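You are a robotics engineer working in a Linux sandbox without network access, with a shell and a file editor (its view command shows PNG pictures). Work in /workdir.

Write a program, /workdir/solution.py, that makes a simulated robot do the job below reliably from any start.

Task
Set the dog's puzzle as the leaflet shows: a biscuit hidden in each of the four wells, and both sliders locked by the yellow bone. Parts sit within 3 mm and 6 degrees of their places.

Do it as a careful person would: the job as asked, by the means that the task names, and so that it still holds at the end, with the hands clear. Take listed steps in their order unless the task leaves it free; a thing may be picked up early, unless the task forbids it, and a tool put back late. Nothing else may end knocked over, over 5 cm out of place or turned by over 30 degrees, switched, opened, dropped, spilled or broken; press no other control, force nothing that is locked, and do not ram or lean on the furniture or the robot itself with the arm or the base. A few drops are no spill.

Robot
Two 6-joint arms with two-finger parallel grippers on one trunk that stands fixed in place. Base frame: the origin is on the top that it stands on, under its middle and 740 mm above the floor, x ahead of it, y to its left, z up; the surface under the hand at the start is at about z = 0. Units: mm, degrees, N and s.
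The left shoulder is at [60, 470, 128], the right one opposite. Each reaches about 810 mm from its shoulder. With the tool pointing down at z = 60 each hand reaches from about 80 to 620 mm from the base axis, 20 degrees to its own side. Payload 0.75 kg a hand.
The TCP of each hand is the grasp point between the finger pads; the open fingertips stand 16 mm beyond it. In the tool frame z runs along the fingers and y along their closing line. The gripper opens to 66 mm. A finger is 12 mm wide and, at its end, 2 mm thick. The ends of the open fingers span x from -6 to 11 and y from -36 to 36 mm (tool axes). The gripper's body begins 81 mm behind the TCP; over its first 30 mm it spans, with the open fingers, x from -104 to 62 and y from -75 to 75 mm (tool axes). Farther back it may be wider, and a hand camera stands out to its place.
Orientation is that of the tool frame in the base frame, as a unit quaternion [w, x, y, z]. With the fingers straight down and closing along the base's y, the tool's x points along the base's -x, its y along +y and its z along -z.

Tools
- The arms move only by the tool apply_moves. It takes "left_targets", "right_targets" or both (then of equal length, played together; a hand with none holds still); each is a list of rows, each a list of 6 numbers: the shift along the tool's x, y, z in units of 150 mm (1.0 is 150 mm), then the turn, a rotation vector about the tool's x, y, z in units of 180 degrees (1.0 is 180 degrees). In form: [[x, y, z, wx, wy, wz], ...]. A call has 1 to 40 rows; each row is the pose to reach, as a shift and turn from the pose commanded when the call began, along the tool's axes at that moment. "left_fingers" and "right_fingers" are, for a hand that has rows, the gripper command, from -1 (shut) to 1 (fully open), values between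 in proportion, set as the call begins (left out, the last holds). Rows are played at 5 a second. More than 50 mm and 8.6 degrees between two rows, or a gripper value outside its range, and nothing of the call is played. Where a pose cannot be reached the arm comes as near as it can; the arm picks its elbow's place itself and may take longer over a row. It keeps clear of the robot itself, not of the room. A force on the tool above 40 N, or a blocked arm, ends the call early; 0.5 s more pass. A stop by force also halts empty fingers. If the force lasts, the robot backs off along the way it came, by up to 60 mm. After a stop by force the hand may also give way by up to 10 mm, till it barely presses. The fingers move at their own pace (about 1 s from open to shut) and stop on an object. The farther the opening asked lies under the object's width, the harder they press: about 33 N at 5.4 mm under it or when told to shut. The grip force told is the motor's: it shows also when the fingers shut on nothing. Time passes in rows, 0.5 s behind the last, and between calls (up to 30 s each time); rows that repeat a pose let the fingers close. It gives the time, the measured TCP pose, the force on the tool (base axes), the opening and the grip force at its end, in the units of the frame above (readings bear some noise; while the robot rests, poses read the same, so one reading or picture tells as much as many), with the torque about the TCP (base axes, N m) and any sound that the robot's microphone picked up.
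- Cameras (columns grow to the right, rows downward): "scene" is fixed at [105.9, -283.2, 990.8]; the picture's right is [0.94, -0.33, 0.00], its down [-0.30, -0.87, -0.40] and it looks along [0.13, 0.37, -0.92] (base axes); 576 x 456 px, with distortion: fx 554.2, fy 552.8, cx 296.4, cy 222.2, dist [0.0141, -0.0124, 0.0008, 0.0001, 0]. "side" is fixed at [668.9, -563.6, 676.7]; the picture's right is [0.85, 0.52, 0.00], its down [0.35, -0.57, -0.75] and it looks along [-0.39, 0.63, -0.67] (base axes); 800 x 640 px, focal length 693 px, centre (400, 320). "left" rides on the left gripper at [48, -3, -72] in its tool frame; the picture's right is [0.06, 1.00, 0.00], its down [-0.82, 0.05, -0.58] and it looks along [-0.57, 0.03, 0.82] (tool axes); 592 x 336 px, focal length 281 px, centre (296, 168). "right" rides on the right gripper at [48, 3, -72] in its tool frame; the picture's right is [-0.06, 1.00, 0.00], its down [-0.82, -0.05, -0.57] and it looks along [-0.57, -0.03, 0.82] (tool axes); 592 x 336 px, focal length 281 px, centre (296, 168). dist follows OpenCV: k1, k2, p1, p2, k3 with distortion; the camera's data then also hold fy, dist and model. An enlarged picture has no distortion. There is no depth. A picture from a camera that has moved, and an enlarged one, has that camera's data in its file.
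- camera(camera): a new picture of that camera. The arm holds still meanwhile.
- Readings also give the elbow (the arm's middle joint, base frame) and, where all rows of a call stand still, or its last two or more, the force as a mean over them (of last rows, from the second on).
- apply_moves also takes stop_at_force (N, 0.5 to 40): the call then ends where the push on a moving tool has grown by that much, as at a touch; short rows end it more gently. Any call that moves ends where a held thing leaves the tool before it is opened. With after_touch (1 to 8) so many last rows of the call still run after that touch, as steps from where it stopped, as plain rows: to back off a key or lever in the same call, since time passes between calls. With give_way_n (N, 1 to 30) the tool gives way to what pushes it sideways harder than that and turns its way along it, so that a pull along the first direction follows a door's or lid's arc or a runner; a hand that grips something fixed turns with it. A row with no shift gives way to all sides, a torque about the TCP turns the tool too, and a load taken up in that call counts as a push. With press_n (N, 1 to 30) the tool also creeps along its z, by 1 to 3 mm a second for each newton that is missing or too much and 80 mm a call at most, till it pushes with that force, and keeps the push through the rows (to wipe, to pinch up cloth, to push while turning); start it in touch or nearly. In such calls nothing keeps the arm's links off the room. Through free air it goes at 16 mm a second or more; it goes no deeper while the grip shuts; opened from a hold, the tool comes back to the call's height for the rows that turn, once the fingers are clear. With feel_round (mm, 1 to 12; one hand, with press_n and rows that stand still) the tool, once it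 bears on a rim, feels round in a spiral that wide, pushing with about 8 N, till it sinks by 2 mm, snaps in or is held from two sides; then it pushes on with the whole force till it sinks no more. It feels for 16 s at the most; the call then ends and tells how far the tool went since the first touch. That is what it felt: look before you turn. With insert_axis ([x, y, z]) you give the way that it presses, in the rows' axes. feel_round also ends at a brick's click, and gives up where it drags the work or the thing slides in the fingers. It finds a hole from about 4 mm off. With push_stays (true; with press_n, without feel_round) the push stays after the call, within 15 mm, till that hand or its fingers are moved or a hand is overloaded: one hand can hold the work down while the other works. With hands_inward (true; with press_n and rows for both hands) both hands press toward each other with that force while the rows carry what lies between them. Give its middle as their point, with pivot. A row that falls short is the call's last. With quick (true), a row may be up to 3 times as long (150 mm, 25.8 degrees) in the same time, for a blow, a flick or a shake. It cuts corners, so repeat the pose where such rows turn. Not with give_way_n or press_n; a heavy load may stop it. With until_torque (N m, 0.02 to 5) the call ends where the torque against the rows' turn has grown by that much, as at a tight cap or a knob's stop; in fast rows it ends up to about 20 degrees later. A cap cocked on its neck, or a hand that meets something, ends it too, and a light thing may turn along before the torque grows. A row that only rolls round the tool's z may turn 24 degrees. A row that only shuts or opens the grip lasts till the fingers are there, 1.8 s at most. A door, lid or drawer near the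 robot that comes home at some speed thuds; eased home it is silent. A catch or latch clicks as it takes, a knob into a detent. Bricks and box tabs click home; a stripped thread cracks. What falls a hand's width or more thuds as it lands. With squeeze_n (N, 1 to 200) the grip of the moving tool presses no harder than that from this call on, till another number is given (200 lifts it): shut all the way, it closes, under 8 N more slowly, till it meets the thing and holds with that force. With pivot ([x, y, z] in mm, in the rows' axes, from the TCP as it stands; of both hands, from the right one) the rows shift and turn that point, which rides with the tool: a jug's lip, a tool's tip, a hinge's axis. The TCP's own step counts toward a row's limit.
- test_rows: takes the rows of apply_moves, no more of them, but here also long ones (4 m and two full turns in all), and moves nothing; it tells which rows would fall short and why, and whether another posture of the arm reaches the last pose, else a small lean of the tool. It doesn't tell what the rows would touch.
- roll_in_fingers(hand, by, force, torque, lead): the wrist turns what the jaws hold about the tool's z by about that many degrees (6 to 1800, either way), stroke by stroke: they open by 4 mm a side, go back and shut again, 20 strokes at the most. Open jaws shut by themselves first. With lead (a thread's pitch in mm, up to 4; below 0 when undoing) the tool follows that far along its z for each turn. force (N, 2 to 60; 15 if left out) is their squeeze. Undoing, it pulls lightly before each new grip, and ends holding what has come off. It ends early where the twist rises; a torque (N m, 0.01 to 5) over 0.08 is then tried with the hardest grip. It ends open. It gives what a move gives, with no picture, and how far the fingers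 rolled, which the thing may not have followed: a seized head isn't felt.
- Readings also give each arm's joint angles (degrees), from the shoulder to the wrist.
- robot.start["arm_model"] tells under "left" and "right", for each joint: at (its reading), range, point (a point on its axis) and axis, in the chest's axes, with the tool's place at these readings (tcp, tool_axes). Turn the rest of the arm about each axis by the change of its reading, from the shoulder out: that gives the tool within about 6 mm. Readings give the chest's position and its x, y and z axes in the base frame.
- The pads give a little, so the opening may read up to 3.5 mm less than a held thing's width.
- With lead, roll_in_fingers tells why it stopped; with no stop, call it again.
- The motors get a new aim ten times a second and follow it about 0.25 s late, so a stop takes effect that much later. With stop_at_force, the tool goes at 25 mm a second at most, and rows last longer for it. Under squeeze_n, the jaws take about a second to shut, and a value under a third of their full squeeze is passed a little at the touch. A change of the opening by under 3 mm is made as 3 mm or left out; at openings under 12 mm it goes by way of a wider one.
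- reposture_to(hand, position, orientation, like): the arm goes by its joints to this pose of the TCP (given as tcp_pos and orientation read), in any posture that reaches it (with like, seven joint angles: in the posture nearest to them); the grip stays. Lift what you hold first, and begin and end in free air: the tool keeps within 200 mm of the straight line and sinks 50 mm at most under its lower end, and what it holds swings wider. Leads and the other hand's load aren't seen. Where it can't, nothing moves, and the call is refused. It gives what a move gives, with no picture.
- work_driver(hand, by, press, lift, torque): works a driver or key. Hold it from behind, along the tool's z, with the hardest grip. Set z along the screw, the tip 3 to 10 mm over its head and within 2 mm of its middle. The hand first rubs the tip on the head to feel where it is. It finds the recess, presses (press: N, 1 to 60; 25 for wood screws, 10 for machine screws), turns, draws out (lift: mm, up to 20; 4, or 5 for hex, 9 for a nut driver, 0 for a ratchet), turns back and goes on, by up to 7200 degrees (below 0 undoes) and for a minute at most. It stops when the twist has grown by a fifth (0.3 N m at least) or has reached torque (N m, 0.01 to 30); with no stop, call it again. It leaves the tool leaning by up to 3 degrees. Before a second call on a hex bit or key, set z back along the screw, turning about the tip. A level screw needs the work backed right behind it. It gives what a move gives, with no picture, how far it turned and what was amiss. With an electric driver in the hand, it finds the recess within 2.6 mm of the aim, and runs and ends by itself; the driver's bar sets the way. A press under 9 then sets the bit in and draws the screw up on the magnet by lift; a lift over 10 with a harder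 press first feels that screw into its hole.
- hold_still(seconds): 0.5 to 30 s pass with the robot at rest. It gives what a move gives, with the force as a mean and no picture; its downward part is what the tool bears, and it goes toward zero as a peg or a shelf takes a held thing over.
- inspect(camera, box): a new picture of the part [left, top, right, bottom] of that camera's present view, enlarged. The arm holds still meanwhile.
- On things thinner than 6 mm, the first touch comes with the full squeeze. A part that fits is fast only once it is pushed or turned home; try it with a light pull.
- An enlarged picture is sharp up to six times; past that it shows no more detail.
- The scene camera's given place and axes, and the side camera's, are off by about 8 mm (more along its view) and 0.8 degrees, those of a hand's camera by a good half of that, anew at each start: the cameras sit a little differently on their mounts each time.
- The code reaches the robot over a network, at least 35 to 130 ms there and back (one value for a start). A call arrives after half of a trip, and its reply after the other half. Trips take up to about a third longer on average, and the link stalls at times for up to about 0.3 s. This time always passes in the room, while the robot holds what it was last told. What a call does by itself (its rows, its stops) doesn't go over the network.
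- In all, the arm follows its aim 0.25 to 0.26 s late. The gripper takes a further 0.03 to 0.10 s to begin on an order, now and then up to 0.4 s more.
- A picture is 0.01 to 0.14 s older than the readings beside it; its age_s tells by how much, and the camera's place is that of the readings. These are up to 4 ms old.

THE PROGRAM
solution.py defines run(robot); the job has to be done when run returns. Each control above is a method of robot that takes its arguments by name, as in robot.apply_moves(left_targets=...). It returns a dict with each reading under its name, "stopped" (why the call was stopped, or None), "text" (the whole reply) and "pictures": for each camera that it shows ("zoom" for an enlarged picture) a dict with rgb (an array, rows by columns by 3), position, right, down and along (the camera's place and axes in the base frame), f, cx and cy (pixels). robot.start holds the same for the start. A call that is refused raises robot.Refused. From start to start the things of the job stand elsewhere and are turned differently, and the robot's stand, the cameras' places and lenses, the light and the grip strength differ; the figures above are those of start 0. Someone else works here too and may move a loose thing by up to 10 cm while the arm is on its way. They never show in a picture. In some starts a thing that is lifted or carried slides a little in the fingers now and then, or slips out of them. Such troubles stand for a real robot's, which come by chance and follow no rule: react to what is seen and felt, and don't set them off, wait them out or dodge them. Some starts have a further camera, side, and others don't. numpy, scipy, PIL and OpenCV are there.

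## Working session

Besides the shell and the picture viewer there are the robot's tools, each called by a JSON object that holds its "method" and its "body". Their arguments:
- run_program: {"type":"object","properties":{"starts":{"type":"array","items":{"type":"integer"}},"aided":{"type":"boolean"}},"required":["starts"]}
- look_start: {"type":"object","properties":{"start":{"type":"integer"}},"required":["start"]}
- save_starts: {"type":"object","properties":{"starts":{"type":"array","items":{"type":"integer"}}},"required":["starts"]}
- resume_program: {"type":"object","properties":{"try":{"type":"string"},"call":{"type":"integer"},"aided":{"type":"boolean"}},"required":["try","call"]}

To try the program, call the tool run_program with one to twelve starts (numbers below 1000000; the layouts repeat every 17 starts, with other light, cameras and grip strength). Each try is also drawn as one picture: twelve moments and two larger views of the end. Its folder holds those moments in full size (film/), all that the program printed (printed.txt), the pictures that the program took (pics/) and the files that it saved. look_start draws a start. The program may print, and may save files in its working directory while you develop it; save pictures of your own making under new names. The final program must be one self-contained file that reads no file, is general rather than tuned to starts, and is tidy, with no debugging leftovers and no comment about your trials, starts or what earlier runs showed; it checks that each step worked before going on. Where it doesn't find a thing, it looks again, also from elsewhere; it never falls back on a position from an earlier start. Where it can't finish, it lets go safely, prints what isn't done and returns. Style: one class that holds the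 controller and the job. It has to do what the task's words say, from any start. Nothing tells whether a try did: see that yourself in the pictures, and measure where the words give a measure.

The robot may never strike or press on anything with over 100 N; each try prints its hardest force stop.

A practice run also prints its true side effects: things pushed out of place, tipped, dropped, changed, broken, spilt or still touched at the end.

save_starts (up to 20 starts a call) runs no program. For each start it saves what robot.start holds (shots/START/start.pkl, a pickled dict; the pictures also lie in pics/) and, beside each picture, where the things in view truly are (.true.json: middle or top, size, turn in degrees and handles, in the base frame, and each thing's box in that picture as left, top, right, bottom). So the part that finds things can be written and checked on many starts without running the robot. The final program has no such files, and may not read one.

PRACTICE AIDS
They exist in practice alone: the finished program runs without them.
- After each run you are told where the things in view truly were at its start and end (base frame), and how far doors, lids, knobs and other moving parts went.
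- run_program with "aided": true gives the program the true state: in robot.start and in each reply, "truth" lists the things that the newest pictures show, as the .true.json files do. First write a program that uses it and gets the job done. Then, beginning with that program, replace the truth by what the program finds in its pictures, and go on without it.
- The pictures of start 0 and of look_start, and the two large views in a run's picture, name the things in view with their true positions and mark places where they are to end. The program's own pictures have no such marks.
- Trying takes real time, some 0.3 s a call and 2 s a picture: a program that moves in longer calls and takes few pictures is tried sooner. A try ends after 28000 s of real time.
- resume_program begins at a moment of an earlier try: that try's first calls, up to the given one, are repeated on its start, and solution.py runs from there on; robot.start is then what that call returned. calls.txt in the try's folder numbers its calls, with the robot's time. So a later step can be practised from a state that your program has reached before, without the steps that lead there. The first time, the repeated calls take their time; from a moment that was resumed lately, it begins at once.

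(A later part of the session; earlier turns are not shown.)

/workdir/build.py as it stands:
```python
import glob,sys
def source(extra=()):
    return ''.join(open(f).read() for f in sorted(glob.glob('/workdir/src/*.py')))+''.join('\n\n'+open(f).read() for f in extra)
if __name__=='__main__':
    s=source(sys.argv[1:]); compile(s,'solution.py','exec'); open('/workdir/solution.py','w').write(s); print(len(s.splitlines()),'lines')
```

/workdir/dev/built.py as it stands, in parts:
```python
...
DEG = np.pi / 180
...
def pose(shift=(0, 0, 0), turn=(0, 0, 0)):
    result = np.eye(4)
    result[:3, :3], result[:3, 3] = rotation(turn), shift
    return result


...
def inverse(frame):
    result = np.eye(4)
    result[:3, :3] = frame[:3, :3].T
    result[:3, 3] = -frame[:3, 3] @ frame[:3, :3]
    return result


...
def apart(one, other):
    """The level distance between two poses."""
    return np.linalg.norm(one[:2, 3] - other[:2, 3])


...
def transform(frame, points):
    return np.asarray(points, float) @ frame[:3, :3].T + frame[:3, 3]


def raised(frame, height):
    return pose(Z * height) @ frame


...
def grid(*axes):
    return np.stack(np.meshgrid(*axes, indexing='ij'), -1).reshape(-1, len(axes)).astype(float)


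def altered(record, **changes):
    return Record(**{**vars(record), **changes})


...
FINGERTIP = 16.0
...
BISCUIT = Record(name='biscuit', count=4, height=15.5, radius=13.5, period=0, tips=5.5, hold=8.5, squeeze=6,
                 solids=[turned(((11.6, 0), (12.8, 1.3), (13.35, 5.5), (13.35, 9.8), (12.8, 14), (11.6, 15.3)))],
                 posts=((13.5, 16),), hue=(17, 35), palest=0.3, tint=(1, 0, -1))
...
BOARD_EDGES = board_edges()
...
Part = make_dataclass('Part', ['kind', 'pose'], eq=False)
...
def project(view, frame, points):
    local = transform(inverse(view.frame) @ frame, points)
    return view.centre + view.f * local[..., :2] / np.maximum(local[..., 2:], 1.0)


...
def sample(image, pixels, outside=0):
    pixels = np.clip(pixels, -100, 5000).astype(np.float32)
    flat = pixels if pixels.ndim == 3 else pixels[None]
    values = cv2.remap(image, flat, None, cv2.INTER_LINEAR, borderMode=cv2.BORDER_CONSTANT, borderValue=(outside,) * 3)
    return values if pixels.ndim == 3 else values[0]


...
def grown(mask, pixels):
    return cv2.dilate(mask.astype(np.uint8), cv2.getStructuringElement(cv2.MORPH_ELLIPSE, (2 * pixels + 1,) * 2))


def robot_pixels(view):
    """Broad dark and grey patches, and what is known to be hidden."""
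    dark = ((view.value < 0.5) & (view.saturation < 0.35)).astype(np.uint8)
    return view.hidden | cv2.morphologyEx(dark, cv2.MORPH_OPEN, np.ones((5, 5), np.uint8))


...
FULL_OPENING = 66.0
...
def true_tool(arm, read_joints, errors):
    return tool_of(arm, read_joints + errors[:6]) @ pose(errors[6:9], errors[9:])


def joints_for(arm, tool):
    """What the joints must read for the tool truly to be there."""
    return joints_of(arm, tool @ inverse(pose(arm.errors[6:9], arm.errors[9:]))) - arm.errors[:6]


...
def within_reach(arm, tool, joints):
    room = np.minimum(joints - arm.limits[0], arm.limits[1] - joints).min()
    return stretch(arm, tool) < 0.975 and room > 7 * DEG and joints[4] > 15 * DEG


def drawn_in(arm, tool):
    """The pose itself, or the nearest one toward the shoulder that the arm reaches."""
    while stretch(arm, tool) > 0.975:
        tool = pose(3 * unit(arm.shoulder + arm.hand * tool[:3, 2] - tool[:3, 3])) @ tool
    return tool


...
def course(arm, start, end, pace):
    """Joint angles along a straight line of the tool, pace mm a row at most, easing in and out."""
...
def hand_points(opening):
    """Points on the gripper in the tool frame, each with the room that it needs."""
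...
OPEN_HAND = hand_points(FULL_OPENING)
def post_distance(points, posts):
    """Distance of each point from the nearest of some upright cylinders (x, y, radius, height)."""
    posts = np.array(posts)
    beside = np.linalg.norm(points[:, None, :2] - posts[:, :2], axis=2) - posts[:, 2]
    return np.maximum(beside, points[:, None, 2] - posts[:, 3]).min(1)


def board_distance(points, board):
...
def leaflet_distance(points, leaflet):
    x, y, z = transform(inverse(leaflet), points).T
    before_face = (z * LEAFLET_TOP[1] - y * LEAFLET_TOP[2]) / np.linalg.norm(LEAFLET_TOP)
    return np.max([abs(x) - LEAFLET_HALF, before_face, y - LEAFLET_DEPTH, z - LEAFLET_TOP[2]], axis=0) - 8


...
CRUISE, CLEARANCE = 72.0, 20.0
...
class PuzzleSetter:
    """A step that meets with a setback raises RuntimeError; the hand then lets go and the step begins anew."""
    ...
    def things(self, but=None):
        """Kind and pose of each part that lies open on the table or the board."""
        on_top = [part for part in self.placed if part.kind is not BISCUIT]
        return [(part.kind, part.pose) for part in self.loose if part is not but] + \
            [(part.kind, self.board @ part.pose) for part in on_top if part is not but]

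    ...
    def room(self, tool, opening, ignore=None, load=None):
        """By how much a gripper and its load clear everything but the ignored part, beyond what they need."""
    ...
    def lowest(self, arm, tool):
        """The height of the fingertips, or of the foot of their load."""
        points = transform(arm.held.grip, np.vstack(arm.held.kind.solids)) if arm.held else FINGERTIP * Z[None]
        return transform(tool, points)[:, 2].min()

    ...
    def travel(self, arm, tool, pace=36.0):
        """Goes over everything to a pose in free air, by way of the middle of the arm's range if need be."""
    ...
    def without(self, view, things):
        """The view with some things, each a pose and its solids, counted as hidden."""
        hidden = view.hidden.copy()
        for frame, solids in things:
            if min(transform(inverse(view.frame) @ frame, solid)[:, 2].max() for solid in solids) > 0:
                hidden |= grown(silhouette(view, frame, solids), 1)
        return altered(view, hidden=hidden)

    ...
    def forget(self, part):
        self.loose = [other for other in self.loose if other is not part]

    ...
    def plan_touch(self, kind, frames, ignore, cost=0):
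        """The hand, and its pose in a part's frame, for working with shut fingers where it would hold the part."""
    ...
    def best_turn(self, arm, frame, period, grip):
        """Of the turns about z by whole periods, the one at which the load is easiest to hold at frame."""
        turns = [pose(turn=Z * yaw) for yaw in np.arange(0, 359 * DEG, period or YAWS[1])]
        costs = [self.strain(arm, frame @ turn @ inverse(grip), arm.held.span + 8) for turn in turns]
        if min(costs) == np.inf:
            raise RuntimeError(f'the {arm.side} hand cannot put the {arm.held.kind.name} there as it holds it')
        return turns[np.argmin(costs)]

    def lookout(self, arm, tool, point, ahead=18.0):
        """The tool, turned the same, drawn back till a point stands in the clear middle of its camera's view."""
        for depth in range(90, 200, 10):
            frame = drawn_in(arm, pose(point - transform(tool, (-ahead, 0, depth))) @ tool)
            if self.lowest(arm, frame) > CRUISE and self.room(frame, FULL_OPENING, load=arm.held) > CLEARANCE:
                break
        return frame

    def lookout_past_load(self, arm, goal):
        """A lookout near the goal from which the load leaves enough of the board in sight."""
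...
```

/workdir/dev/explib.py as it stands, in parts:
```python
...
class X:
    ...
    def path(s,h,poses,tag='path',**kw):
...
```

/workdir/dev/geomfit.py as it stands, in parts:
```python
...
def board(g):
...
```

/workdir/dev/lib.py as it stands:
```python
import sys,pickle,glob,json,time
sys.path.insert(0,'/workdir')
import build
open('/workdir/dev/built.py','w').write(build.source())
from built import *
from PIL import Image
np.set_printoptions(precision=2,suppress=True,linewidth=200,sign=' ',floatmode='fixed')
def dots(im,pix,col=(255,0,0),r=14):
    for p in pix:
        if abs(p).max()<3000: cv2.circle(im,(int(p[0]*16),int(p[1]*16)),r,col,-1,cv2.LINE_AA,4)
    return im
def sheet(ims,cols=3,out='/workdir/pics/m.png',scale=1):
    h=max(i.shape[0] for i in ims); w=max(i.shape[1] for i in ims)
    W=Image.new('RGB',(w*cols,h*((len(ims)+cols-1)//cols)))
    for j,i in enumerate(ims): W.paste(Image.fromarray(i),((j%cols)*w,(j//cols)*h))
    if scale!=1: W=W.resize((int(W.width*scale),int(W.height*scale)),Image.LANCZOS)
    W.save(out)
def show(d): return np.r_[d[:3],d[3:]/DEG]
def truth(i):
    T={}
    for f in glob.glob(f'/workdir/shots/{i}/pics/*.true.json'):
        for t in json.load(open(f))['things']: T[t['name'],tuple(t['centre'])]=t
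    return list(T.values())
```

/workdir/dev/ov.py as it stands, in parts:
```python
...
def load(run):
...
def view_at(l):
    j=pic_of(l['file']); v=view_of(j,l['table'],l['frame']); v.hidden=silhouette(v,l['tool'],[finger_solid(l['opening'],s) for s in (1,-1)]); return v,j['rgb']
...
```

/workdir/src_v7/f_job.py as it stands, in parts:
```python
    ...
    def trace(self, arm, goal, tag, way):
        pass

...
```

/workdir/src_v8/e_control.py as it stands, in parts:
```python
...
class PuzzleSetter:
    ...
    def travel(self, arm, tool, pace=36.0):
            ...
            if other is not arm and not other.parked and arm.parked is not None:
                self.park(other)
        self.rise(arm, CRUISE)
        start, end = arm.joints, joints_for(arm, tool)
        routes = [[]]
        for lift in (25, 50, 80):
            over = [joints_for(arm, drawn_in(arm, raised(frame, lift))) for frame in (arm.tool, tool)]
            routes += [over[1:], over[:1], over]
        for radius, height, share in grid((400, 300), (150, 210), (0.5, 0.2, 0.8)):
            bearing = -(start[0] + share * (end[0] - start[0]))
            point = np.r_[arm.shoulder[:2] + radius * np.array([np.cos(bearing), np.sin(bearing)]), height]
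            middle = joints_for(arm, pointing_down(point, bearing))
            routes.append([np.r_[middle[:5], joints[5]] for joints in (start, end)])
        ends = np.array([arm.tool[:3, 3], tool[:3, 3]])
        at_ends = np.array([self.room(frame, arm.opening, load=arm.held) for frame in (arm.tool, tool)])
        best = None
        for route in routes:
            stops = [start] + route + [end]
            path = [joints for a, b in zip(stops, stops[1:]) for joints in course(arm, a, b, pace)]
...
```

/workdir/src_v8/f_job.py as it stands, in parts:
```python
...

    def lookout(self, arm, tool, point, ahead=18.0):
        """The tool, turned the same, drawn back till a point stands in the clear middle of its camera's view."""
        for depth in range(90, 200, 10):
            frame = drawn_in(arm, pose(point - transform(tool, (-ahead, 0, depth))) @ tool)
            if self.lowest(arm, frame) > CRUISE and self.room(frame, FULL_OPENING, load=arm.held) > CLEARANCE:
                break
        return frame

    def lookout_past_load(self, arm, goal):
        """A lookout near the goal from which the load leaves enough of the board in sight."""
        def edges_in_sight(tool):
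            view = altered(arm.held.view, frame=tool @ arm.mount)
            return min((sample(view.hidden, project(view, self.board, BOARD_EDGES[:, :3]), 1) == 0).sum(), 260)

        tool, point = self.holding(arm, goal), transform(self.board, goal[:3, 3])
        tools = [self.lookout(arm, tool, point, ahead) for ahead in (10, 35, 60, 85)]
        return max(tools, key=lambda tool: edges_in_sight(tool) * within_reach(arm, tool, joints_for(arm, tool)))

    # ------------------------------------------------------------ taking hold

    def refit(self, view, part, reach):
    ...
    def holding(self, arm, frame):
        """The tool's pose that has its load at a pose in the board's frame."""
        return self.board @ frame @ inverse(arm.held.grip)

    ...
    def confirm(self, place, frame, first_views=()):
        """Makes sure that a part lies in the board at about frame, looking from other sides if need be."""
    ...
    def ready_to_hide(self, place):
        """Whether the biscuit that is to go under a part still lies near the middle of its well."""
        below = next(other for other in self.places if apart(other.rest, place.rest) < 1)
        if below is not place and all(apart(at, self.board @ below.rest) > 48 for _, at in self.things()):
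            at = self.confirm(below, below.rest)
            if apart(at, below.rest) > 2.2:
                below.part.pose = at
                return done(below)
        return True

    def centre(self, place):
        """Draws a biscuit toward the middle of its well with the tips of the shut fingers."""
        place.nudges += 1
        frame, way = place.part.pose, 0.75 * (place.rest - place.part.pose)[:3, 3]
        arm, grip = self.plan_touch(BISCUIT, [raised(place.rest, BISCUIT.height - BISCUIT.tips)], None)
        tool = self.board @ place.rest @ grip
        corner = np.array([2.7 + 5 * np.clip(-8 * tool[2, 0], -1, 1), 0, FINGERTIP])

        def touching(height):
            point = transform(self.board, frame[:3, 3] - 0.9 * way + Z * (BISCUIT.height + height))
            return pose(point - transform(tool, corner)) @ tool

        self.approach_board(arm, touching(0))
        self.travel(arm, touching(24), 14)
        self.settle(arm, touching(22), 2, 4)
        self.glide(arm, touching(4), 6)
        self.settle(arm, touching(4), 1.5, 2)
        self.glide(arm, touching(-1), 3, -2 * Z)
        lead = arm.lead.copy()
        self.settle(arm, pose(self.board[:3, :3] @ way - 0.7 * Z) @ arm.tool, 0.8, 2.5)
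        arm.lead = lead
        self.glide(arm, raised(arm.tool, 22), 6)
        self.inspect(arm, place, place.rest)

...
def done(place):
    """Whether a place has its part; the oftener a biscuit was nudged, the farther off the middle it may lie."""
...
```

View /workdir/pics/m.png

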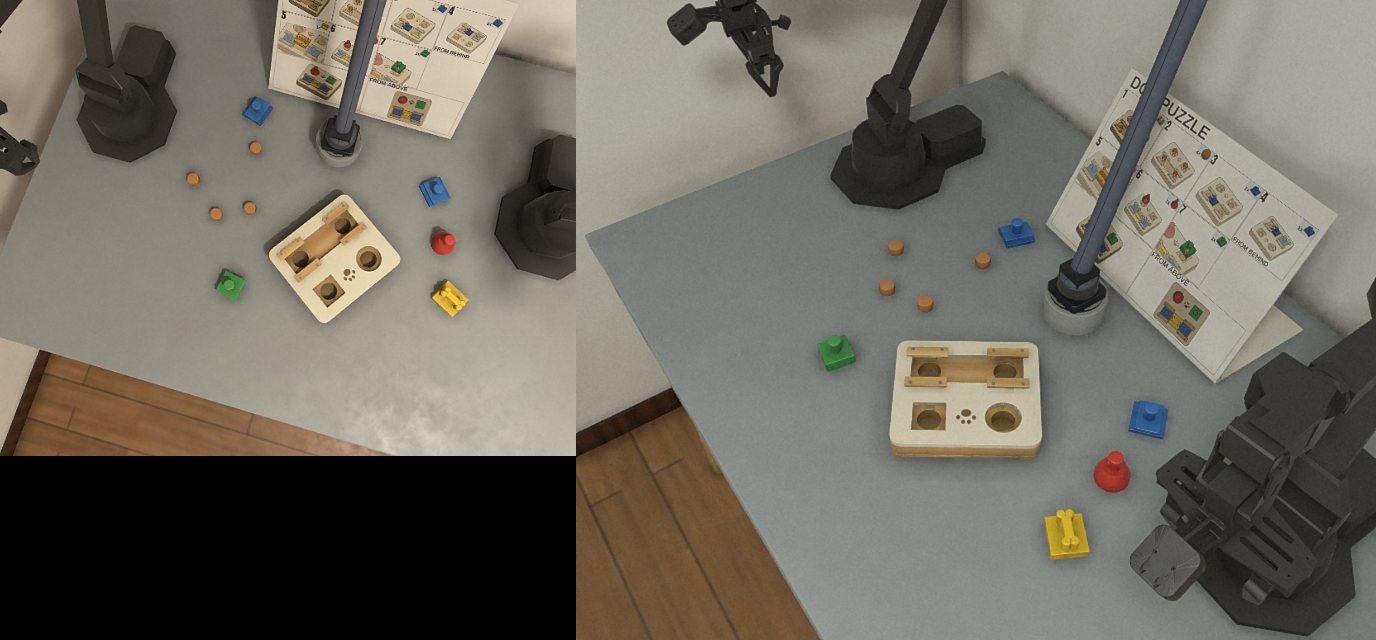

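```bash
cd /workdir/dev && ls ../shots | tr '\n' ' '; grep -h -B3 -A3 "no free way" ../runs/023_start55/trace.txt ../runs/025_start61/trace.txt | grep -v boardfit | cut -c1-170; sed -n 136,146p ../runs/030_start1001/trace.txt | cut -c1-150;  cat > t_way.py <<'EOF'
from lib import *
import re,ov
run=sys.argv[1]; call=int(sys.argv[2]); n=int(run.split('start')[1])%17
st=pickle.load(open(f'/workdir/shots/{n}/start.pkl','rb'))
class R: start=st; Refused=KeyError
S=PuzzleSetter(R()); l=next(x for x in pickle.load(open(f'/workdir/runs/{run}/looks.pkl','rb')) if x['call']==call)
T=open(f'/workdir/runs/{run}/trace.txt').read().splitlines()
for a in S.arms:
    v=[np.array(x.split(),float) for x in re.findall(r'\[(.*?)\]',next(t for t in T if 'CAL '+a.side in t))]
    a.errors=np.r_[v[0]*DEG,v[1][:3],v[1][3:]*DEG]; a.parked=True
lf=np.array(re.findall(r'leaflet \[(.*?)\]',[t for t in T if 'SURVEY' in t][1])[0].split(),float); S.leaflet=Record(pose=pose((*lf[:2],0),Z*lf[2]*DEG),score=1)
S.board=l['board']; S.loose=[Part(ov.KIND[n],p) for n,p in l['loose']]
arm=next(a for a in S.arms if a.side==l['side']); arm.parked=False; arm.tool=l['tool']; arm.joints=joints_for(arm,arm.tool); arm.opening=66
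print('at',arm.tool[:3,3],'joints',arm.joints/DEG,'room',S.room(arm.tool,66))
def follow(arm,path,force=None):
    r=[S.room(true_tool(arm,j,arm.errors),66) for j in path]; print('   path',arm.side,len(path),'min room %.0f'%min(r)); arm.joints=path[-1]; arm.tool=true_tool(arm,arm.joints,arm.errors)
S.follow=follow; t0,j0=arm.tool,arm.joints
place=S.places[int(sys.argv[3])]
for sb in (0,1,2,3):
    S.setbacks=sb; arm.tool,arm.joints,arm.parked=t0,j0,False
    a,grip=S.plan_touch(BISCUIT,[raised(place.rest,10)],None); tool=S.board@place.rest@grip@pose((0,0,-10))
    lo=S.lookout(a,tool,transform(tool,FINGERTIP*Z)); print(a.side,'to',lo[:3,3],'joints',joints_for(a,lo)/DEG,'room %.0f'%S.room(lo,66),'at work %.0f'%S.room(tool,0))
    try: S.travel(a,lo)
    except RuntimeError as e: print('  ',e)
EOF
python3 t_way.py 030_start1001 108 0
```

```text
0 1 10 11 12 13 14 15 16 2 3 4 5 6 7 8 9  196  273.0       fit biscuit share 1.00 n 42 match 0.99 seen 0.90 [0.7 0.0 -0.2 0.0 -0.0 0.0]
 196  273.0   picked span 25.3 grip err [2.2 1.2 0.8 0.0 -0.4 0.5]
 197  275.0       glide 18 miss [-0.5 -0.5 2.2] stretch 0.69
 197  275.0 SETBACK in travel : the left hand finds no free way 
 200  278.3       travel 28 miss [1.3 1.2 -1.4] low 71 stretch 0.69
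 201  278.3       fitbis 1 share 0.79 n 68
 201  278.3     grip change [0.2 0.1 0.0 -0.1 0.2 -0.0] 25.3
--
 106  168.6       fit biscuit share 0.98 n 53 match 0.99 seen 0.90 [0.6 0.4 -0.7 -0.0 0.0 -0.0]
 106  168.6   picked span 25.2 grip err [0.1 -1.1 1.0 0.2 0.1 0.2]
 107  170.8       glide 18 miss [-0.6 -2.3 2.9] stretch 0.43
 107  170.8 SETBACK in travel : the left hand finds no free way 
 110  176.3       travel 28 miss [0.5 4.1 -11.9] low 61 stretch 0.74
 111  176.3       fitbis 1 share 1.00 n 88
 111  176.3     grip change [-0.0 -0.0 0.0 0.0 -0.0 -0.0] 25.2
 109  150.2 SETBACK in travel : the right hand finds no free way 
 110  151.1 NOTE centre from [2.7 0.0]
 111  152.0 SETBACK in travel : the right hand finds no free way 
 112  153.0 NOTE centre from [2.7 0.0]
 113  153.9 SETBACK in travel : the right hand finds no free way 
 114  154.9 NOTE centre from [2.7 0.0]
 116  156.9       travel 36 miss [-0.0 0.6 -1.6] low 191 stretch 0.91
 117  156.9       boardfit share 0.99 n 732 [0.1 0.1 0.2 0.1 0.1 0.1]
 117  156.9     board True [-0.0 0.0 -1.5 -0.1 -0.1 -0.0]
 119  162.0 WATCH  246   54   21  -36 t0 |  180   52 -157 ( 3.3 -0.4) |  267   -9   47 (-1.5  1.4) |                            |                     
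 119  162.0       travel 14 miss [-1.9 -0.6 1.7] low 50 stretch 0.87
at [ 139.49   29.31  201.70] joints [-83.76  27.97  56.53   7.78  89.67 -41.33] room 1.179940913045293
right to [ 170.81   22.01  109.05] joints [-77.46  25.24  78.98   0.51  64.81   9.70] room 47 at work 1
   the right hand finds no free way
right to [ 179.39   22.28  109.06] joints [-75.44  26.12  77.55  -2.61  66.09  27.64] room 49 at work 1
   the right hand finds no free way
right to [ 187.61   24.77  109.06] joints [-73.70  27.96  74.54  -5.23  68.81  44.96] room 49 at work 1
   the right hand finds no free way
right to [ 174.71   54.29  114.70] joints [ -74.47   36.73   58.62   -8.07   80.86 -106.55] room 49 at work 2
   path right 11 min room 12
```

```bash
cd /workdir/dev && cat > t_room.py <<'EOF'
from lib import *
import re,ov
st=pickle.load(open('/workdir/shots/0/start.pkl','rb'))
class R: start=st; Refused=KeyError
rows=[];N=0
for a in sys.argv[1:]:
  for d in sorted(glob.glob(f'/workdir/runs/{a}_start*')):
    S=PuzzleSetter(R()); T=open(d+'/trace.txt').read().splitlines()
    lf=np.array(re.findall(r'leaflet \[(.*?)\]',[t for t in T if 'SURVEY' in t][1])[0].split(),float); leaf=pose((*lf[:2],0),Z*lf[2]*DEG)
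    for l in pickle.load(open(d+'/looks.pkl','rb')):
        P=transform(l['tool'],OPEN_HAND[:,:3]); N+=1
        b=(post_distance(P,S.body)-OPEN_HAND[:,3]).min(); f=(leaflet_distance(P,leaf)-OPEN_HAND[:,3]).min()
        if min(b,f)<14: rows.append((min(b,f),d.split('/')[-1],l['call'],'body %.0f leaflet %.0f'%(b,f),l['tool'][:3,3].round(),l['held'] and l['held'][0]))
print(N,len(rows))
for r in sorted(rows,key=lambda r:r[0])[:30]: print(*r[1:])
EOF
python3 t_room.py 023 025 026 029 030
```

```text
4794 19
030_start1001 131 body -10 leaflet 220 [ 135.00   26.00  200.00] None
025_start66 103 body -3 leaflet 220 [ 134.00   30.00  201.00] None
030_start1001 117 body -3 leaflet 228 [ 142.00   28.00  207.00] None
025_start66 87 body 0 leaflet 222 [ 137.00   34.00  198.00] biscuit
026_start83 76 body 1 leaflet 226 [ 141.00   33.00  208.00] biscuit
030_start1001 108 body 1 leaflet 226 [ 139.00   29.00  202.00] None
030_start1001 79 body 1 leaflet 231 [ 143.00   31.00  208.00] biscuit
029_start1001 77 body 4 leaflet 231 [ 143.00   32.00  208.00] biscuit
023_start51 348 body 305 leaflet 10 [ 506.00  130.00   40.00] None
023_start51 342 body 303 leaflet 10 [ 506.00  132.00   40.00] None
023_start59 45 body 12 leaflet 431 [ 123.00   31.00  216.00] biscuit
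025_start67 195 body 31 leaflet 12 [ -68.00 -121.00   19.00] None
025_start64 189 body 12 leaflet 316 [ 85.00 -20.00  42.00] None
029_start1003 384 body 303 leaflet 12 [ 507.00  132.00   39.00] None
025_start68 419 body 303 leaflet 13 [ 506.00  129.00   40.00] None
025_start71 416 body 113 leaflet 13 [ 348.00  381.00   42.00] None
025_start67 191 body 29 leaflet 13 [ -66.00 -123.00   21.00] None
029_start1003 380 body 302 leaflet 13 [ 506.00  133.00   39.00] None
023_start54 362 body 114 leaflet 14 [ 351.00  381.00   41.00] None
```

```bash
cd /workdir && python3 - <<'EOF'
p='src/f_job.py'; s=open(p).read()
old=s[s.index("    def lookout(self"):s.index("    def lookout_past_load")]
new='''    def lookout(self, arm, tool, point, ahead=18.0):
        """The tool, turned the same, drawn back into free air with a point in the clear middle of its camera's view."""
        def freedom(frame):
            return min(self.lowest(arm, frame), CRUISE), min(self.room(frame, FULL_OPENING, load=arm.held), CLEARANCE)

        return max((drawn_in(arm, pose(point - transform(tool, (shift - ahead, 0, depth))) @ tool)
                    for shift, depth in grid((0, -15, 15), range(90, 200, 10))), key=freedom)

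'''
s=s.replace(old,new)
old=s[s.index("        if below is not place and all(apart"):s.index("    def centre(self")]
new='''        if below is not place and all(apart(at, self.board @ below.rest) > 48 for _, at in self.things()):
            below.part.pose = self.confirm(below, below.rest)
        return below is place or done(below)

'''
s=s.replace(old,new)
open(p,'w').write(s)
EOF
grep -n -A8 "def ready_to_hide" src/f_job.py; cd dev; python3 t_way.py 030_start1001 108 0; python3 - <<'EOF'
import pickle,numpy as np,re
np.set_printoptions(precision=0,suppress=True)
for run,c in (('023_start55',196),('025_start61',106)):
    L=pickle.load(open(f'/workdir/runs/{run}/looks.pkl','rb')); l=next(x for x in L if x['call']==c)
    print(run,l['tool'][:3,3],l['tool'][:3,0].round(2)*100,l['board'][:3,3],[t for t in open(f'/workdir/runs/{run}/trace.txt') if 'PLAN' in t and c-30<int(t.split()[0])<c+30])
EOF
```

```text
314:    def ready_to_hide(self, place):
315-        """Whether the biscuit that is to go under a part still lies near the middle of its well."""
316-        below = next(other for other in self.places if apart(other.rest, place.rest) < 1)
317-        if below is not place and all(apart(at, self.board @ below.rest) > 48 for _, at in self.things()):
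318-            below.part.pose = self.confirm(below, below.rest)
319-        return below is place or done(below)
320-
321-    def centre(self, place):
322-        """Draws a biscuit toward the middle of its well with the tips of the shut fingers."""
at [ 139.49   29.31  201.70] joints [-83.76  27.97  56.53   7.78  89.67 -41.33] room 1.179940913045293
right to [ 170.81   22.01  109.05] joints [-77.46  25.24  78.98   0.51  64.81   9.70] room 47 at work 1
   the right hand finds no free way
right to [ 179.39   22.28  109.06] joints [-75.44  26.12  77.55  -2.61  66.09  27.64] room 49 at work 1
   the right hand finds no free way
right to [ 187.61   24.77  109.06] joints [-73.70  27.96  74.54  -5.23  68.81  44.96] room 49 at work 1
   the right hand finds no free way
right to [ 174.71   54.29  114.70] joints [ -74.47   36.73   58.62   -8.07   80.86 -106.55] room 49 at work 2
   path right 11 min room 12
023_start55 [285. 182.  20.] [ 75.  43. -51.] [212. -99.   0.] [' 180  245.3 PLAN biscuit left [284 181] -> [52 46]  yaw 210 lean 30 cost 9.4\n', ' 205  284.9 PLAN biscuit left [331 204] -> [52 46]  yaw 30 lean 30 cost 10.2\n']
025_start61 [ 52. 301.  19.] [ 0. 99. 17.] [230. -47.   0.] ['  94  152.8 PLAN biscuit left [55 308] -> [56 -40]  yaw 270 lean -10 cost 8.9\n', ' 115  183.3 PLAN biscuit left [312 180] -> [52 46]  yaw 165 lean 30 cost 8.4\n']
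```

```bash
cd /workdir/dev && python3 - <<'EOF'
s=open('t_way.py').read()
head=s[:s.index("place=S.places")]
open('t_way2.py','w').write(head+'''
place=S.places[int(sys.argv[3])]
if sys.argv[4]=='inspect':
    lo=S.lookout(arm,arm.tool,transform(S.board,place.rest[:3,3]+Z*8)); print(lo[:3,3],S.room(lo,66)); S.travel(arm,lo)
else:
    part=min(S.loose,key=lambda p:apart(p.pose,arm.tool)); S.forget(part); arm.opening=25
    arm.mount=inverse(l['tool'])@l['frame']; v=ov.view_at(ov.load(run)[0][call])[0]; v.hidden=grown(robot_pixels(S.without(v,[(part.pose,part.kind.solids)])),3)
    arm.held=Record(kind=part.kind,grip=inverse(arm.tool)@part.pose,span=25,view=v)
    goal=place.entry@S.best_turn(arm,S.board@place.entry,0,arm.held.grip); lo=S.lookout_past_load(arm,goal)
    print('to',lo[:3,3],joints_for(arm,lo)/DEG,S.room(lo,25,load=arm.held))
    r0=S.room
    try: S.travel(arm,lo,28)
    except RuntimeError as e:
        print(e,arm.tool[:3,3],arm.joints/DEG,S.room(arm.tool,25,load=arm.held))
        for j in course(arm,arm.joints,joints_for(arm,lo),28):
            t=true_tool(arm,j,arm.errors); P=transform(t,hand_points(25)[:,:3]); print(t[:3,3],j/DEG,'%.0f'%S.room(t,25,load=arm.held),'body %.0f'%(post_distance(P,S.body)-hand_points(25)[:,3]).min())
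''')
EOF
python3 t_way2.py 030_start1001 102 0 inspect; python3 t_way2.py 023_start55 196 3 c;  python3 t_way2.py 025_start61 106 1 c
```

```text
at [ 176.45   58.15   46.19] joints [-80.27  38.28  69.00   8.44  65.25 -40.80] room -2.48
[ 160.61   43.89  103.98] 22.968490253508193
   path right 4 min room -0
   path right 2 min room 23
at [ 284.74  182.37   19.58] joints [  37.01   21.04  109.07   30.54   66.83 -126.81] room 10.638578224950272
to [ 140.05 -109.31  111.60] [ 86.02  30.19  73.58 -16.84  50.56  36.97] -4.7573353811148
   path left 6 min room 20
the left hand finds no free way [ 284.74  182.37   92.20] [  37.01   13.38  104.47   28.51   77.51 -120.45] 67.18681892832481
[ 281.80  176.34   92.62] [  38.56   13.48  103.79   27.53   77.22 -117.08] 74 body 182
[ 278.81  170.22   93.06] [  40.11   13.60  103.10   26.55   76.91 -113.67] 79 body 186
[ 275.73  163.92   93.51] [  41.68   13.74  102.39   25.54   76.58 -110.18] 82 body 191
[ 272.53  157.38   93.97] [  43.29   13.89  101.65   24.50   76.23 -106.57] 82 body 188
[ 269.17  150.52   94.46] [  44.95   14.07  100.88   23.41   75.85 -102.79] 82 body 179
[ 265.62  143.28   94.97] [ 46.67  14.27 100.07  22.26  75.43 -98.83] 82 body 169
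[ 261.86  135.61   95.52] [ 48.45  14.51  99.21  21.05  74.98 -94.64] 83 body 159
[ 257.86  127.50   96.10] [ 50.30  14.78  98.31  19.77  74.47 -90.22] 83 body 149
[ 253.63  118.91   96.70] [ 52.20  15.08  97.37  18.42  73.91 -85.57] 83 body 142
[ 249.16  109.85   97.34] [ 54.16  15.42  96.38  17.00  73.29 -80.67] 77 body 140
[ 244.46  100.33   98.01] [ 56.16  15.80  95.35  15.52  72.61 -75.55] 78 body 136
[ 239.55   90.40   98.71] [ 58.17  16.23  94.29  13.97  71.86 -70.22] 70 body 129
[ 234.44   80.08   99.42] [ 60.20  16.69  93.20  12.38  71.05 -64.70] 61 body 123
[ 229.16   69.46  100.15] [ 62.22  17.20  92.09  10.75  70.17 -59.03] 57 body 119
[ 223.76   58.58  100.90] [ 64.20  17.75  90.96   9.08  69.22 -53.23] 50 body 116
[ 218.26   47.54  101.64] [ 66.14  18.33  89.84   7.39  68.22 -47.35] 43 body 107
[ 212.72   36.41  102.39] [ 68.01  18.95  88.71   5.69  67.17 -41.43] 33 body 94
[ 207.18   25.28  103.13] [ 69.81  19.60  87.60   4.00  66.07 -35.52] 34 body 83
[ 201.67   14.25  103.85] [ 71.51  20.27  86.51   2.33  64.95 -29.65] 34 body 74
[ 196.25    3.38  104.55] [ 73.12  20.96  85.43   0.68  63.80 -23.86] 35 body 65
[190.95  -7.24 105.24] [ 74.63  21.67  84.39  -0.94  62.65 -18.20] 36 body 58
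[185.81 -17.53 105.89] [ 76.02  22.38  83.37  -2.50  61.50 -12.70] 37 body 52
[180.86 -27.46 106.52] [77.31 23.09 82.39 -4.02 60.37 -7.40] 38 body 47
[176.12 -36.95 107.12] [78.50 23.80 81.44 -5.47 59.27 -2.30] 37 body 37
[171.60 -46.00 107.68] [79.58 24.50 80.52 -6.86 58.20  2.56] 29 body 29
[167.33 -54.57 108.22] [80.57 25.19 79.65 -8.18 57.18  7.17] 23 body 23
[163.29 -62.67 108.72] [81.46 25.86 78.81 -9.44 56.21 11.55] 12 body 12
[159.47 -70.31 109.19] [ 82.28  26.52  78.00 -10.64  55.29  15.69] 2 body 2
[155.87 -77.54 109.64] [ 83.03  27.15  77.22 -11.77  54.41  19.61] -6 body -6
[152.46 -84.38 110.06] [ 83.71  27.78  76.47 -12.85  53.58  23.33] -11 body -11
[149.21 -90.91 110.46] [ 84.34  28.38  75.74 -13.89  52.79  26.89] -14 body -14
[146.08 -97.19 110.85] [ 84.93  28.98  75.02 -14.89  52.03  30.32] -13 body -13
[ 143.04 -103.29  111.23] [ 85.49  29.58  74.30 -15.87  51.29  33.66] -10 body -10
[ 140.05 -109.31  111.60] [ 86.02  30.19  73.58 -16.84  50.56  36.97] -5 body -5
at [  52.18  300.62   19.31] joints [ 94.18 -11.31 148.06  -2.39  54.56   4.44] room 13.094206501211257
to [183.33 -98.21 121.35] [  81.86   46.74   38.30   -9.47   89.83 -130.04] 29.03399984371262
   path left 7 min room 21
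   path left 53 min room -3
```

```bash
cd /workdir && python3 - <<'EOF'
p='src/f_job.py'; s=open(p).read()
old=s[s.index("    def lookout_past_load"):s.index("    # ------------------------------------------------------------ taking hold")]
new='''    def lookout_past_load(self, arm, goal):
        """A free lookout near the goal from which the load leaves enough of the board in sight."""
        def merit(tool):
            view = altered(arm.held.view, frame=tool @ arm.mount)
            edges = (sample(view.hidden, project(view, self.board, BOARD_EDGES[:, :3]), 1) == 0).sum()
            room = self.room(tool, arm.opening, load=arm.held)
            return within_reach(arm, tool, joints_for(arm, tool)), min(room, CLEARANCE / 2), min(edges, 260)

        tool, point = self.holding(arm, goal), transform(self.board, goal[:3, 3])
        return max((self.lookout(arm, tool, point, ahead) for ahead in (10, 35, 60, 85)), key=merit)

'''
s=s.replace(old,new); open(p,'w').write(s)
p='src/e_control.py'; s=open(p).read()
old='''        for radius, height, share in grid((400, 300), (150, 210), (0.5, 0.2, 0.8)):
            bearing = -(start[0] + share * (end[0] - start[0]))
'''
new='''        bearings = [-(start[0] + share * (end[0] - start[0])) for share in (0.5, 0.2, 0.8)]
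        for radius, height, bearing in grid((400, 300), (150, 210), bearings + [-np.sign(arm.shoulder[1]) * 50 * DEG]):
'''
assert old in s; s=s.replace(old,new); open(p,'w').write(s)
EOF
awk 'length>120' src/*.py; cd dev; python3 t_way2.py 023_start55 196 3 c;  python3 t_way2.py 025_start61 106 1 c
```

```text
at [ 284.74  182.37   19.58] joints [  37.01   21.04  109.07   30.54   66.83 -126.81] room 10.638578224950272
to [ 140.05 -109.31  111.60] [ 86.02  30.19  73.58 -16.84  50.56  36.97] -4.7573353811148
   path left 6 min room 20
the left hand finds no free way [ 284.74  182.37   92.20] [  37.01   13.38  104.47   28.51   77.51 -120.45] 67.18681892832481
[ 281.80  176.34   92.62] [  38.56   13.48  103.79   27.53   77.22 -117.08] 74 body 182
[ 278.81  170.22   93.06] [  40.11   13.60  103.10   26.55   76.91 -113.67] 79 body 186
[ 275.73  163.92   93.51] [  41.68   13.74  102.39   25.54   76.58 -110.18] 82 body 191
[ 272.53  157.38   93.97] [  43.29   13.89  101.65   24.50   76.23 -106.57] 82 body 188
[ 269.17  150.52   94.46] [  44.95   14.07  100.88   23.41   75.85 -102.79] 82 body 179
[ 265.62  143.28   94.97] [ 46.67  14.27 100.07  22.26  75.43 -98.83] 82 body 169
[ 261.86  135.61   95.52] [ 48.45  14.51  99.21  21.05  74.98 -94.64] 83 body 159
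[ 257.86  127.50   96.10] [ 50.30  14.78  98.31  19.77  74.47 -90.22] 83 body 149
[ 253.63  118.91   96.70] [ 52.20  15.08  97.37  18.42  73.91 -85.57] 83 body 142
[ 249.16  109.85   97.34] [ 54.16  15.42  96.38  17.00  73.29 -80.67] 77 body 140
[ 244.46  100.33   98.01] [ 56.16  15.80  95.35  15.52  72.61 -75.55] 78 body 136
[ 239.55   90.40   98.71] [ 58.17  16.23  94.29  13.97  71.86 -70.22] 70 body 129
[ 234.44   80.08   99.42] [ 60.20  16.69  93.20  12.38  71.05 -64.70] 61 body 123
[ 229.16   69.46  100.15] [ 62.22  17.20  92.09  10.75  70.17 -59.03] 57 body 119
[ 223.76   58.58  100.90] [ 64.20  17.75  90.96   9.08  69.22 -53.23] 50 body 116
[ 218.26   47.54  101.64] [ 66.14  18.33  89.84   7.39  68.22 -47.35] 43 body 107
[ 212.72   36.41  102.39] [ 68.01  18.95  88.71   5.69  67.17 -41.43] 33 body 94
[ 207.18   25.28  103.13] [ 69.81  19.60  87.60   4.00  66.07 -35.52] 34 body 83
[ 201.67   14.25  103.85] [ 71.51  20.27  86.51   2.33  64.95 -29.65] 34 body 74
[ 196.25    3.38  104.55] [ 73.12  20.96  85.43   0.68  63.80 -23.86] 35 body 65
[190.95  -7.24 105.24] [ 74.63  21.67  84.39  -0.94  62.65 -18.20] 36 body 58
[185.81 -17.53 105.89] [ 76.02  22.38  83.37  -2.50  61.50 -12.70] 37 body 52
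[180.86 -27.46 106.52] [77.31 23.09 82.39 -4.02 60.37 -7.40] 38 body 47
[176.12 -36.95 107.12] [78.50 23.80 81.44 -5.47 59.27 -2.30] 37 body 37
[171.60 -46.00 107.68] [79.58 24.50 80.52 -6.86 58.20  2.56] 29 body 29
[167.33 -54.57 108.22] [80.57 25.19 79.65 -8.18 57.18  7.17] 23 body 23
[163.29 -62.67 108.72] [81.46 25.86 78.81 -9.44 56.21 11.55] 12 body 12
[159.47 -70.31 109.19] [ 82.28  26.52  78.00 -10.64  55.29  15.69] 2 body 2
[155.87 -77.54 109.64] [ 83.03  27.15  77.22 -11.77  54.41  19.61] -6 body -6
[152.46 -84.38 110.06] [ 83.71  27.78  76.47 -12.85  53.58  23.33] -11 body -11
[149.21 -90.91 110.46] [ 84.34  28.38  75.74 -13.89  52.79  26.89] -14 body -14
[146.08 -97.19 110.85] [ 84.93  28.98  75.02 -14.89  52.03  30.32] -13 body -13
[ 143.04 -103.29  111.23] [ 85.49  29.58  74.30 -15.87  51.29  33.66] -10 body -10
[ 140.05 -109.31  111.60] [ 86.02  30.19  73.58 -16.84  50.56  36.97] -5 body -5
at [  52.18  300.62   19.31] joints [ 94.18 -11.31 148.06  -2.39  54.56   4.44] room 13.094206501211257
to [183.33 -98.21 121.35] [  81.86   46.74   38.30   -9.47   89.83 -130.04] 29.03399984371262
   path left 7 min room 21
   path left 57 min room 29
```

```bash
cd /workdir/dev && ls; python3 - <<'EOF'
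from lib import *
for i in range(17):
    T=truth(i); st=pickle.load(open(f'/workdir/shots/{i}/start.pkl','rb'))
    b=next(t for t in T if 'board' in t['name']); lf=[t for t in T if 'leaflet' in t['name']]
    P=[t for t in T if 'board' not in t['name'] and 'leaflet' not in t['name']]
    sh=[np.array(st['arm_model'][s]['point'][1])+st['chest position'] for s in ('left','right')]
    d=[min(np.hypot(*(np.array(t['centre'][:2])-s[:2])) for s in sh) for t in P]
    B=pose((*b['centre'][:2],0),Z*b['yaw']*DEG)
    gap=min(board_distance(np.array([[*t['centre'][:2],0]]),B)[0] for t in P)
    pp=min(np.hypot(*(np.array(a['centre'][:2])-c['centre'][:2])) for a in P for c in P if a is not c)
    print(i,b['centre'][:2],b['yaw'],'leaf',lf and (lf[0]['centre'][:2],lf[0]['yaw']),len(P),'shoulder',sh[0].round(),'dist %.0f..%.0f'%(min(d),max(d)),'trunk %.0f'%min(np.hypot(*t['centre'][:2]) for t in P),'board gap %.0f'%gap,'pp %.0f'%pp)
EOF
```

```text
an1.py
an2.py
an3.py
an4.py
an5.py
an6.py
an7.py
b005.pkl
bstat.py
bt.py
built.py
cams.pkl
colors.py
crop.py
crop2.py
crop3.py
cs.py
debug.py
drift.py
drift2.py
drift3.py
ends
ends.py
exp_drag.py
exp_drop.py
exp_ins.py
exp_reach.py
exp_watch.py
explib.py
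fin.py
fingfit.py
geom.pkl
geomfit.py
ins.py
ins2.py
kin.py
lib.py
ov.py
partfit.py
rect.py
summ.py
t_bis.py
t_bis2.py
t_board005.py
t_down.py
t_grip.py
t_grip2.py
t_hold.py
t_hue.py
t_hue2.py
t_ins.py
t_insp.py
t_kin.py
t_leaf0.py
t_mask.py
t_mount.py
t_mount2.py
t_mount3.py
t_pick.py
t_reach.py
t_room.py
t_seat.py
t_shift.py
t_str.py
t_str2.py
t_str3.py
t_stub.py
t_survey.py
t_way.py
t_way2.py
t_well.py
well.npy
wt.py
0 [356.0, 23.0] -84.0 leaf ([645.0, 67.0], -90.0) 9 shoulder [  60.00  470.00  128.00] dist 268..563 trunk 192 board gap 68 pp 73
1 [352.0, 49.0] 12.0 leaf [] 9 shoulder [  60.00  470.00  128.00] dist 168..420 trunk 146 board gap 83 pp 59
2 [350.0, 9.0] 170.0 leaf [] 9 shoulder [  60.00  470.00  128.00] dist 226..447 trunk 138 board gap 100 pp 75
3 [193.0, 9.0] 164.0 leaf ([563.0, 181.0], -71.0) 9 shoulder [  60.00  470.00  128.00] dist 216..464 trunk 238 board gap 77 pp 59
4 [213.0, -97.0] -180.0 leaf ([631.0, -97.0], -90.0) 9 shoulder [  60.00  470.00  128.00] dist 164..581 trunk 340 board gap 56 pp 85
5 [245.0, 10.0] 137.0 leaf ([662.0, 50.0], -82.0) 9 shoulder [  60.00  470.00  128.00] dist 277..557 trunk 303 board gap 55 pp 54
6 [235.0, -42.0] 28.0 leaf ([640.0, 60.0], -96.0) 9 shoulder [  60.00  470.00  128.00] dist 207..488 trunk 226 board gap 82 pp 69
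7 [308.0, -64.0] -180.0 leaf ([586.0, -112.0], -97.0) 9 shoulder [  60.00  470.00  128.00] dist 250..497 trunk 249 board gap 50 pp 58
8 [219.0, 12.0] -11.0 leaf ([632.0, -152.0], -104.0) 9 shoulder [  60.00  470.00  128.00] dist 269..527 trunk 255 board gap 65 pp 66
9 [368.0, -108.0] -82.0 leaf ([640.0, -10.0], -76.0) 9 shoulder [  60.00  470.00  128.00] dist 244..547 trunk 178 board gap 71 pp 67
10 [217.0, -48.0] -92.0 leaf ([511.0, -137.0], -86.0) 9 shoulder [  60.00  470.00  128.00] dist 168..382 trunk 114 board gap 58 pp 86
11 [285.0, 14.0] -120.0 leaf ([562.0, 11.0], -87.0) 9 shoulder [  60.00  470.00  128.00] dist 167..443 trunk 190 board gap 96 pp 77
12 [295.0, 9.0] -174.0 leaf ([673.0, -35.0], -88.0) 9 shoulder [  60.00  470.00  128.00] dist 209..587 trunk 238 board gap 65 pp 68
13 [331.0, -130.0] -94.0 leaf ([658.0, -146.0], -88.0) 9 shoulder [  60.00  470.00  128.00] dist 225..632 trunk 152 board gap 65 pp 74
14 [198.0, -43.0] -68.0 leaf [] 9 shoulder [  60.00  470.00  128.00] dist 210..407 trunk 128 board gap 66 pp 54
15 [246.0, 54.0] -36.0 leaf [] 9 shoulder [  60.00  470.00  128.00] dist 215..448 trunk 181 board gap 97 pp 73
16 [388.0, 234.0] -40.0 leaf [] 9 shoulder [  60.00  470.00  128.00] dist 192..520 trunk 116 board gap 94 pp 73
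```

```bash
cd /workdir && ls && ls src dev && python3 build.py && wc -l solution.py && diff -r src src_v8
```

```text
build.py
dev
mont.py
pics
runs
shots
show_starts.py
solution.py
src
src_v1
src_v2
src_v3
src_v4
src_v5
src_v6
src_v7
src_v8
start0
dev:
an1.py
an2.py
an3.py
an4.py
an5.py
an6.py
an7.py
b005.pkl
bstat.py
bt.py
built.py
cams.pkl
colors.py
crop.py
crop2.py
crop3.py
cs.py
debug.py
drift.py
drift2.py
drift3.py
ends
ends.py
exp_drag.py
exp_drop.py
exp_ins.py
exp_reach.py
exp_watch.py
explib.py
fin.py
fingfit.py
geom.pkl
geomfit.py
ins.py
ins2.py
kin.py
lib.py
ov.py
partfit.py
rect.py
summ.py
t_bis.py
t_bis2.py
t_board005.py
t_down.py
t_grip.py
t_grip2.py
t_hold.py
t_hue.py
t_hue2.py
t_ins.py
t_insp.py
t_kin.py
t_leaf0.py
t_mask.py
t_mount.py
t_mount2.py
t_mount3.py
t_pick.py
t_reach.py
t_room.py
t_seat.py
t_shift.py
t_str.py
t_str2.py
t_str3.py
t_stub.py
t_survey.py
t_way.py
t_way2.py
t_well.py
well.npy
wt.py

src:
a_geometry.py
b_shapes.py
c_vision.py
d_arm.py
e_control.py
f_job.py
1781 lines
1781 solution.py
diff -r src/e_control.py src_v8/e_control.py
178,179c178,179
<         bearings = [-(start[0] + share * (end[0] - start[0])) for share in (0.5, 0.2, 0.8)]
<         for radius, height, bearing in grid((400, 300), (150, 210), bearings + [-np.sign(arm.shoulder[1]) * 50 * DEG]):
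---
>         for radius, height, share in grid((400, 300), (150, 210), (0.5, 0.2, 0.8)):
>             bearing = -(start[0] + share * (end[0] - start[0]))
diff -r src/f_job.py src_v8/f_job.py
81,86c81,86
<         """The tool, turned the same, drawn back into free air with a point in the clear middle of its camera's view."""
<         def freedom(frame):
<             return min(self.lowest(arm, frame), CRUISE), min(self.room(frame, FULL_OPENING, load=arm.held), CLEARANCE)
< 
<         return max((drawn_in(arm, pose(point - transform(tool, (shift - ahead, 0, depth))) @ tool)
<                     for shift, depth in grid((0, -15, 15), range(90, 200, 10))), key=freedom)
---
>         """The tool, turned the same, drawn back till a point stands in the clear middle of its camera's view."""
>         for depth in range(90, 200, 10):
>             frame = drawn_in(arm, pose(point - transform(tool, (-ahead, 0, depth))) @ tool)
>             if self.lowest(arm, frame) > CRUISE and self.room(frame, FULL_OPENING, load=arm.held) > CLEARANCE:
>                 break
>         return frame
89,90c89,90
<         """A free lookout near the goal from which the load leaves enough of the board in sight."""
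<         def merit(tool):
---
>         """A lookout near the goal from which the load leaves enough of the board in sight."""
>         def edges_in_sight(tool):
92,94c92
<             edges = (sample(view.hidden, project(view, self.board, BOARD_EDGES[:, :3]), 1) == 0).sum()
<             room = self.room(tool, arm.opening, load=arm.held)
<             return within_reach(arm, tool, joints_for(arm, tool)), min(room, CLEARANCE / 2), min(edges, 260)
---
>             return min((sample(view.hidden, project(view, self.board, BOARD_EDGES[:, :3]), 1) == 0).sum(), 260)
97c95,96
<         return max((self.lookout(arm, tool, point, ahead) for ahead in (10, 35, 60, 85)), key=merit)
---
>         tools = [self.lookout(arm, tool, point, ahead) for ahead in (10, 35, 60, 85)]
>         return max(tools, key=lambda tool: edges_in_sight(tool) * within_reach(arm, tool, joints_for(arm, tool)))
319,320c318,322
<             below.part.pose = self.confirm(below, below.rest)
<         return below is place or done(below)
---
>             at = self.confirm(below, below.rest)
>             if apart(at, below.rest) > 2.2:
>                 below.part.pose = at
>                 return done(below)
>         return True
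```

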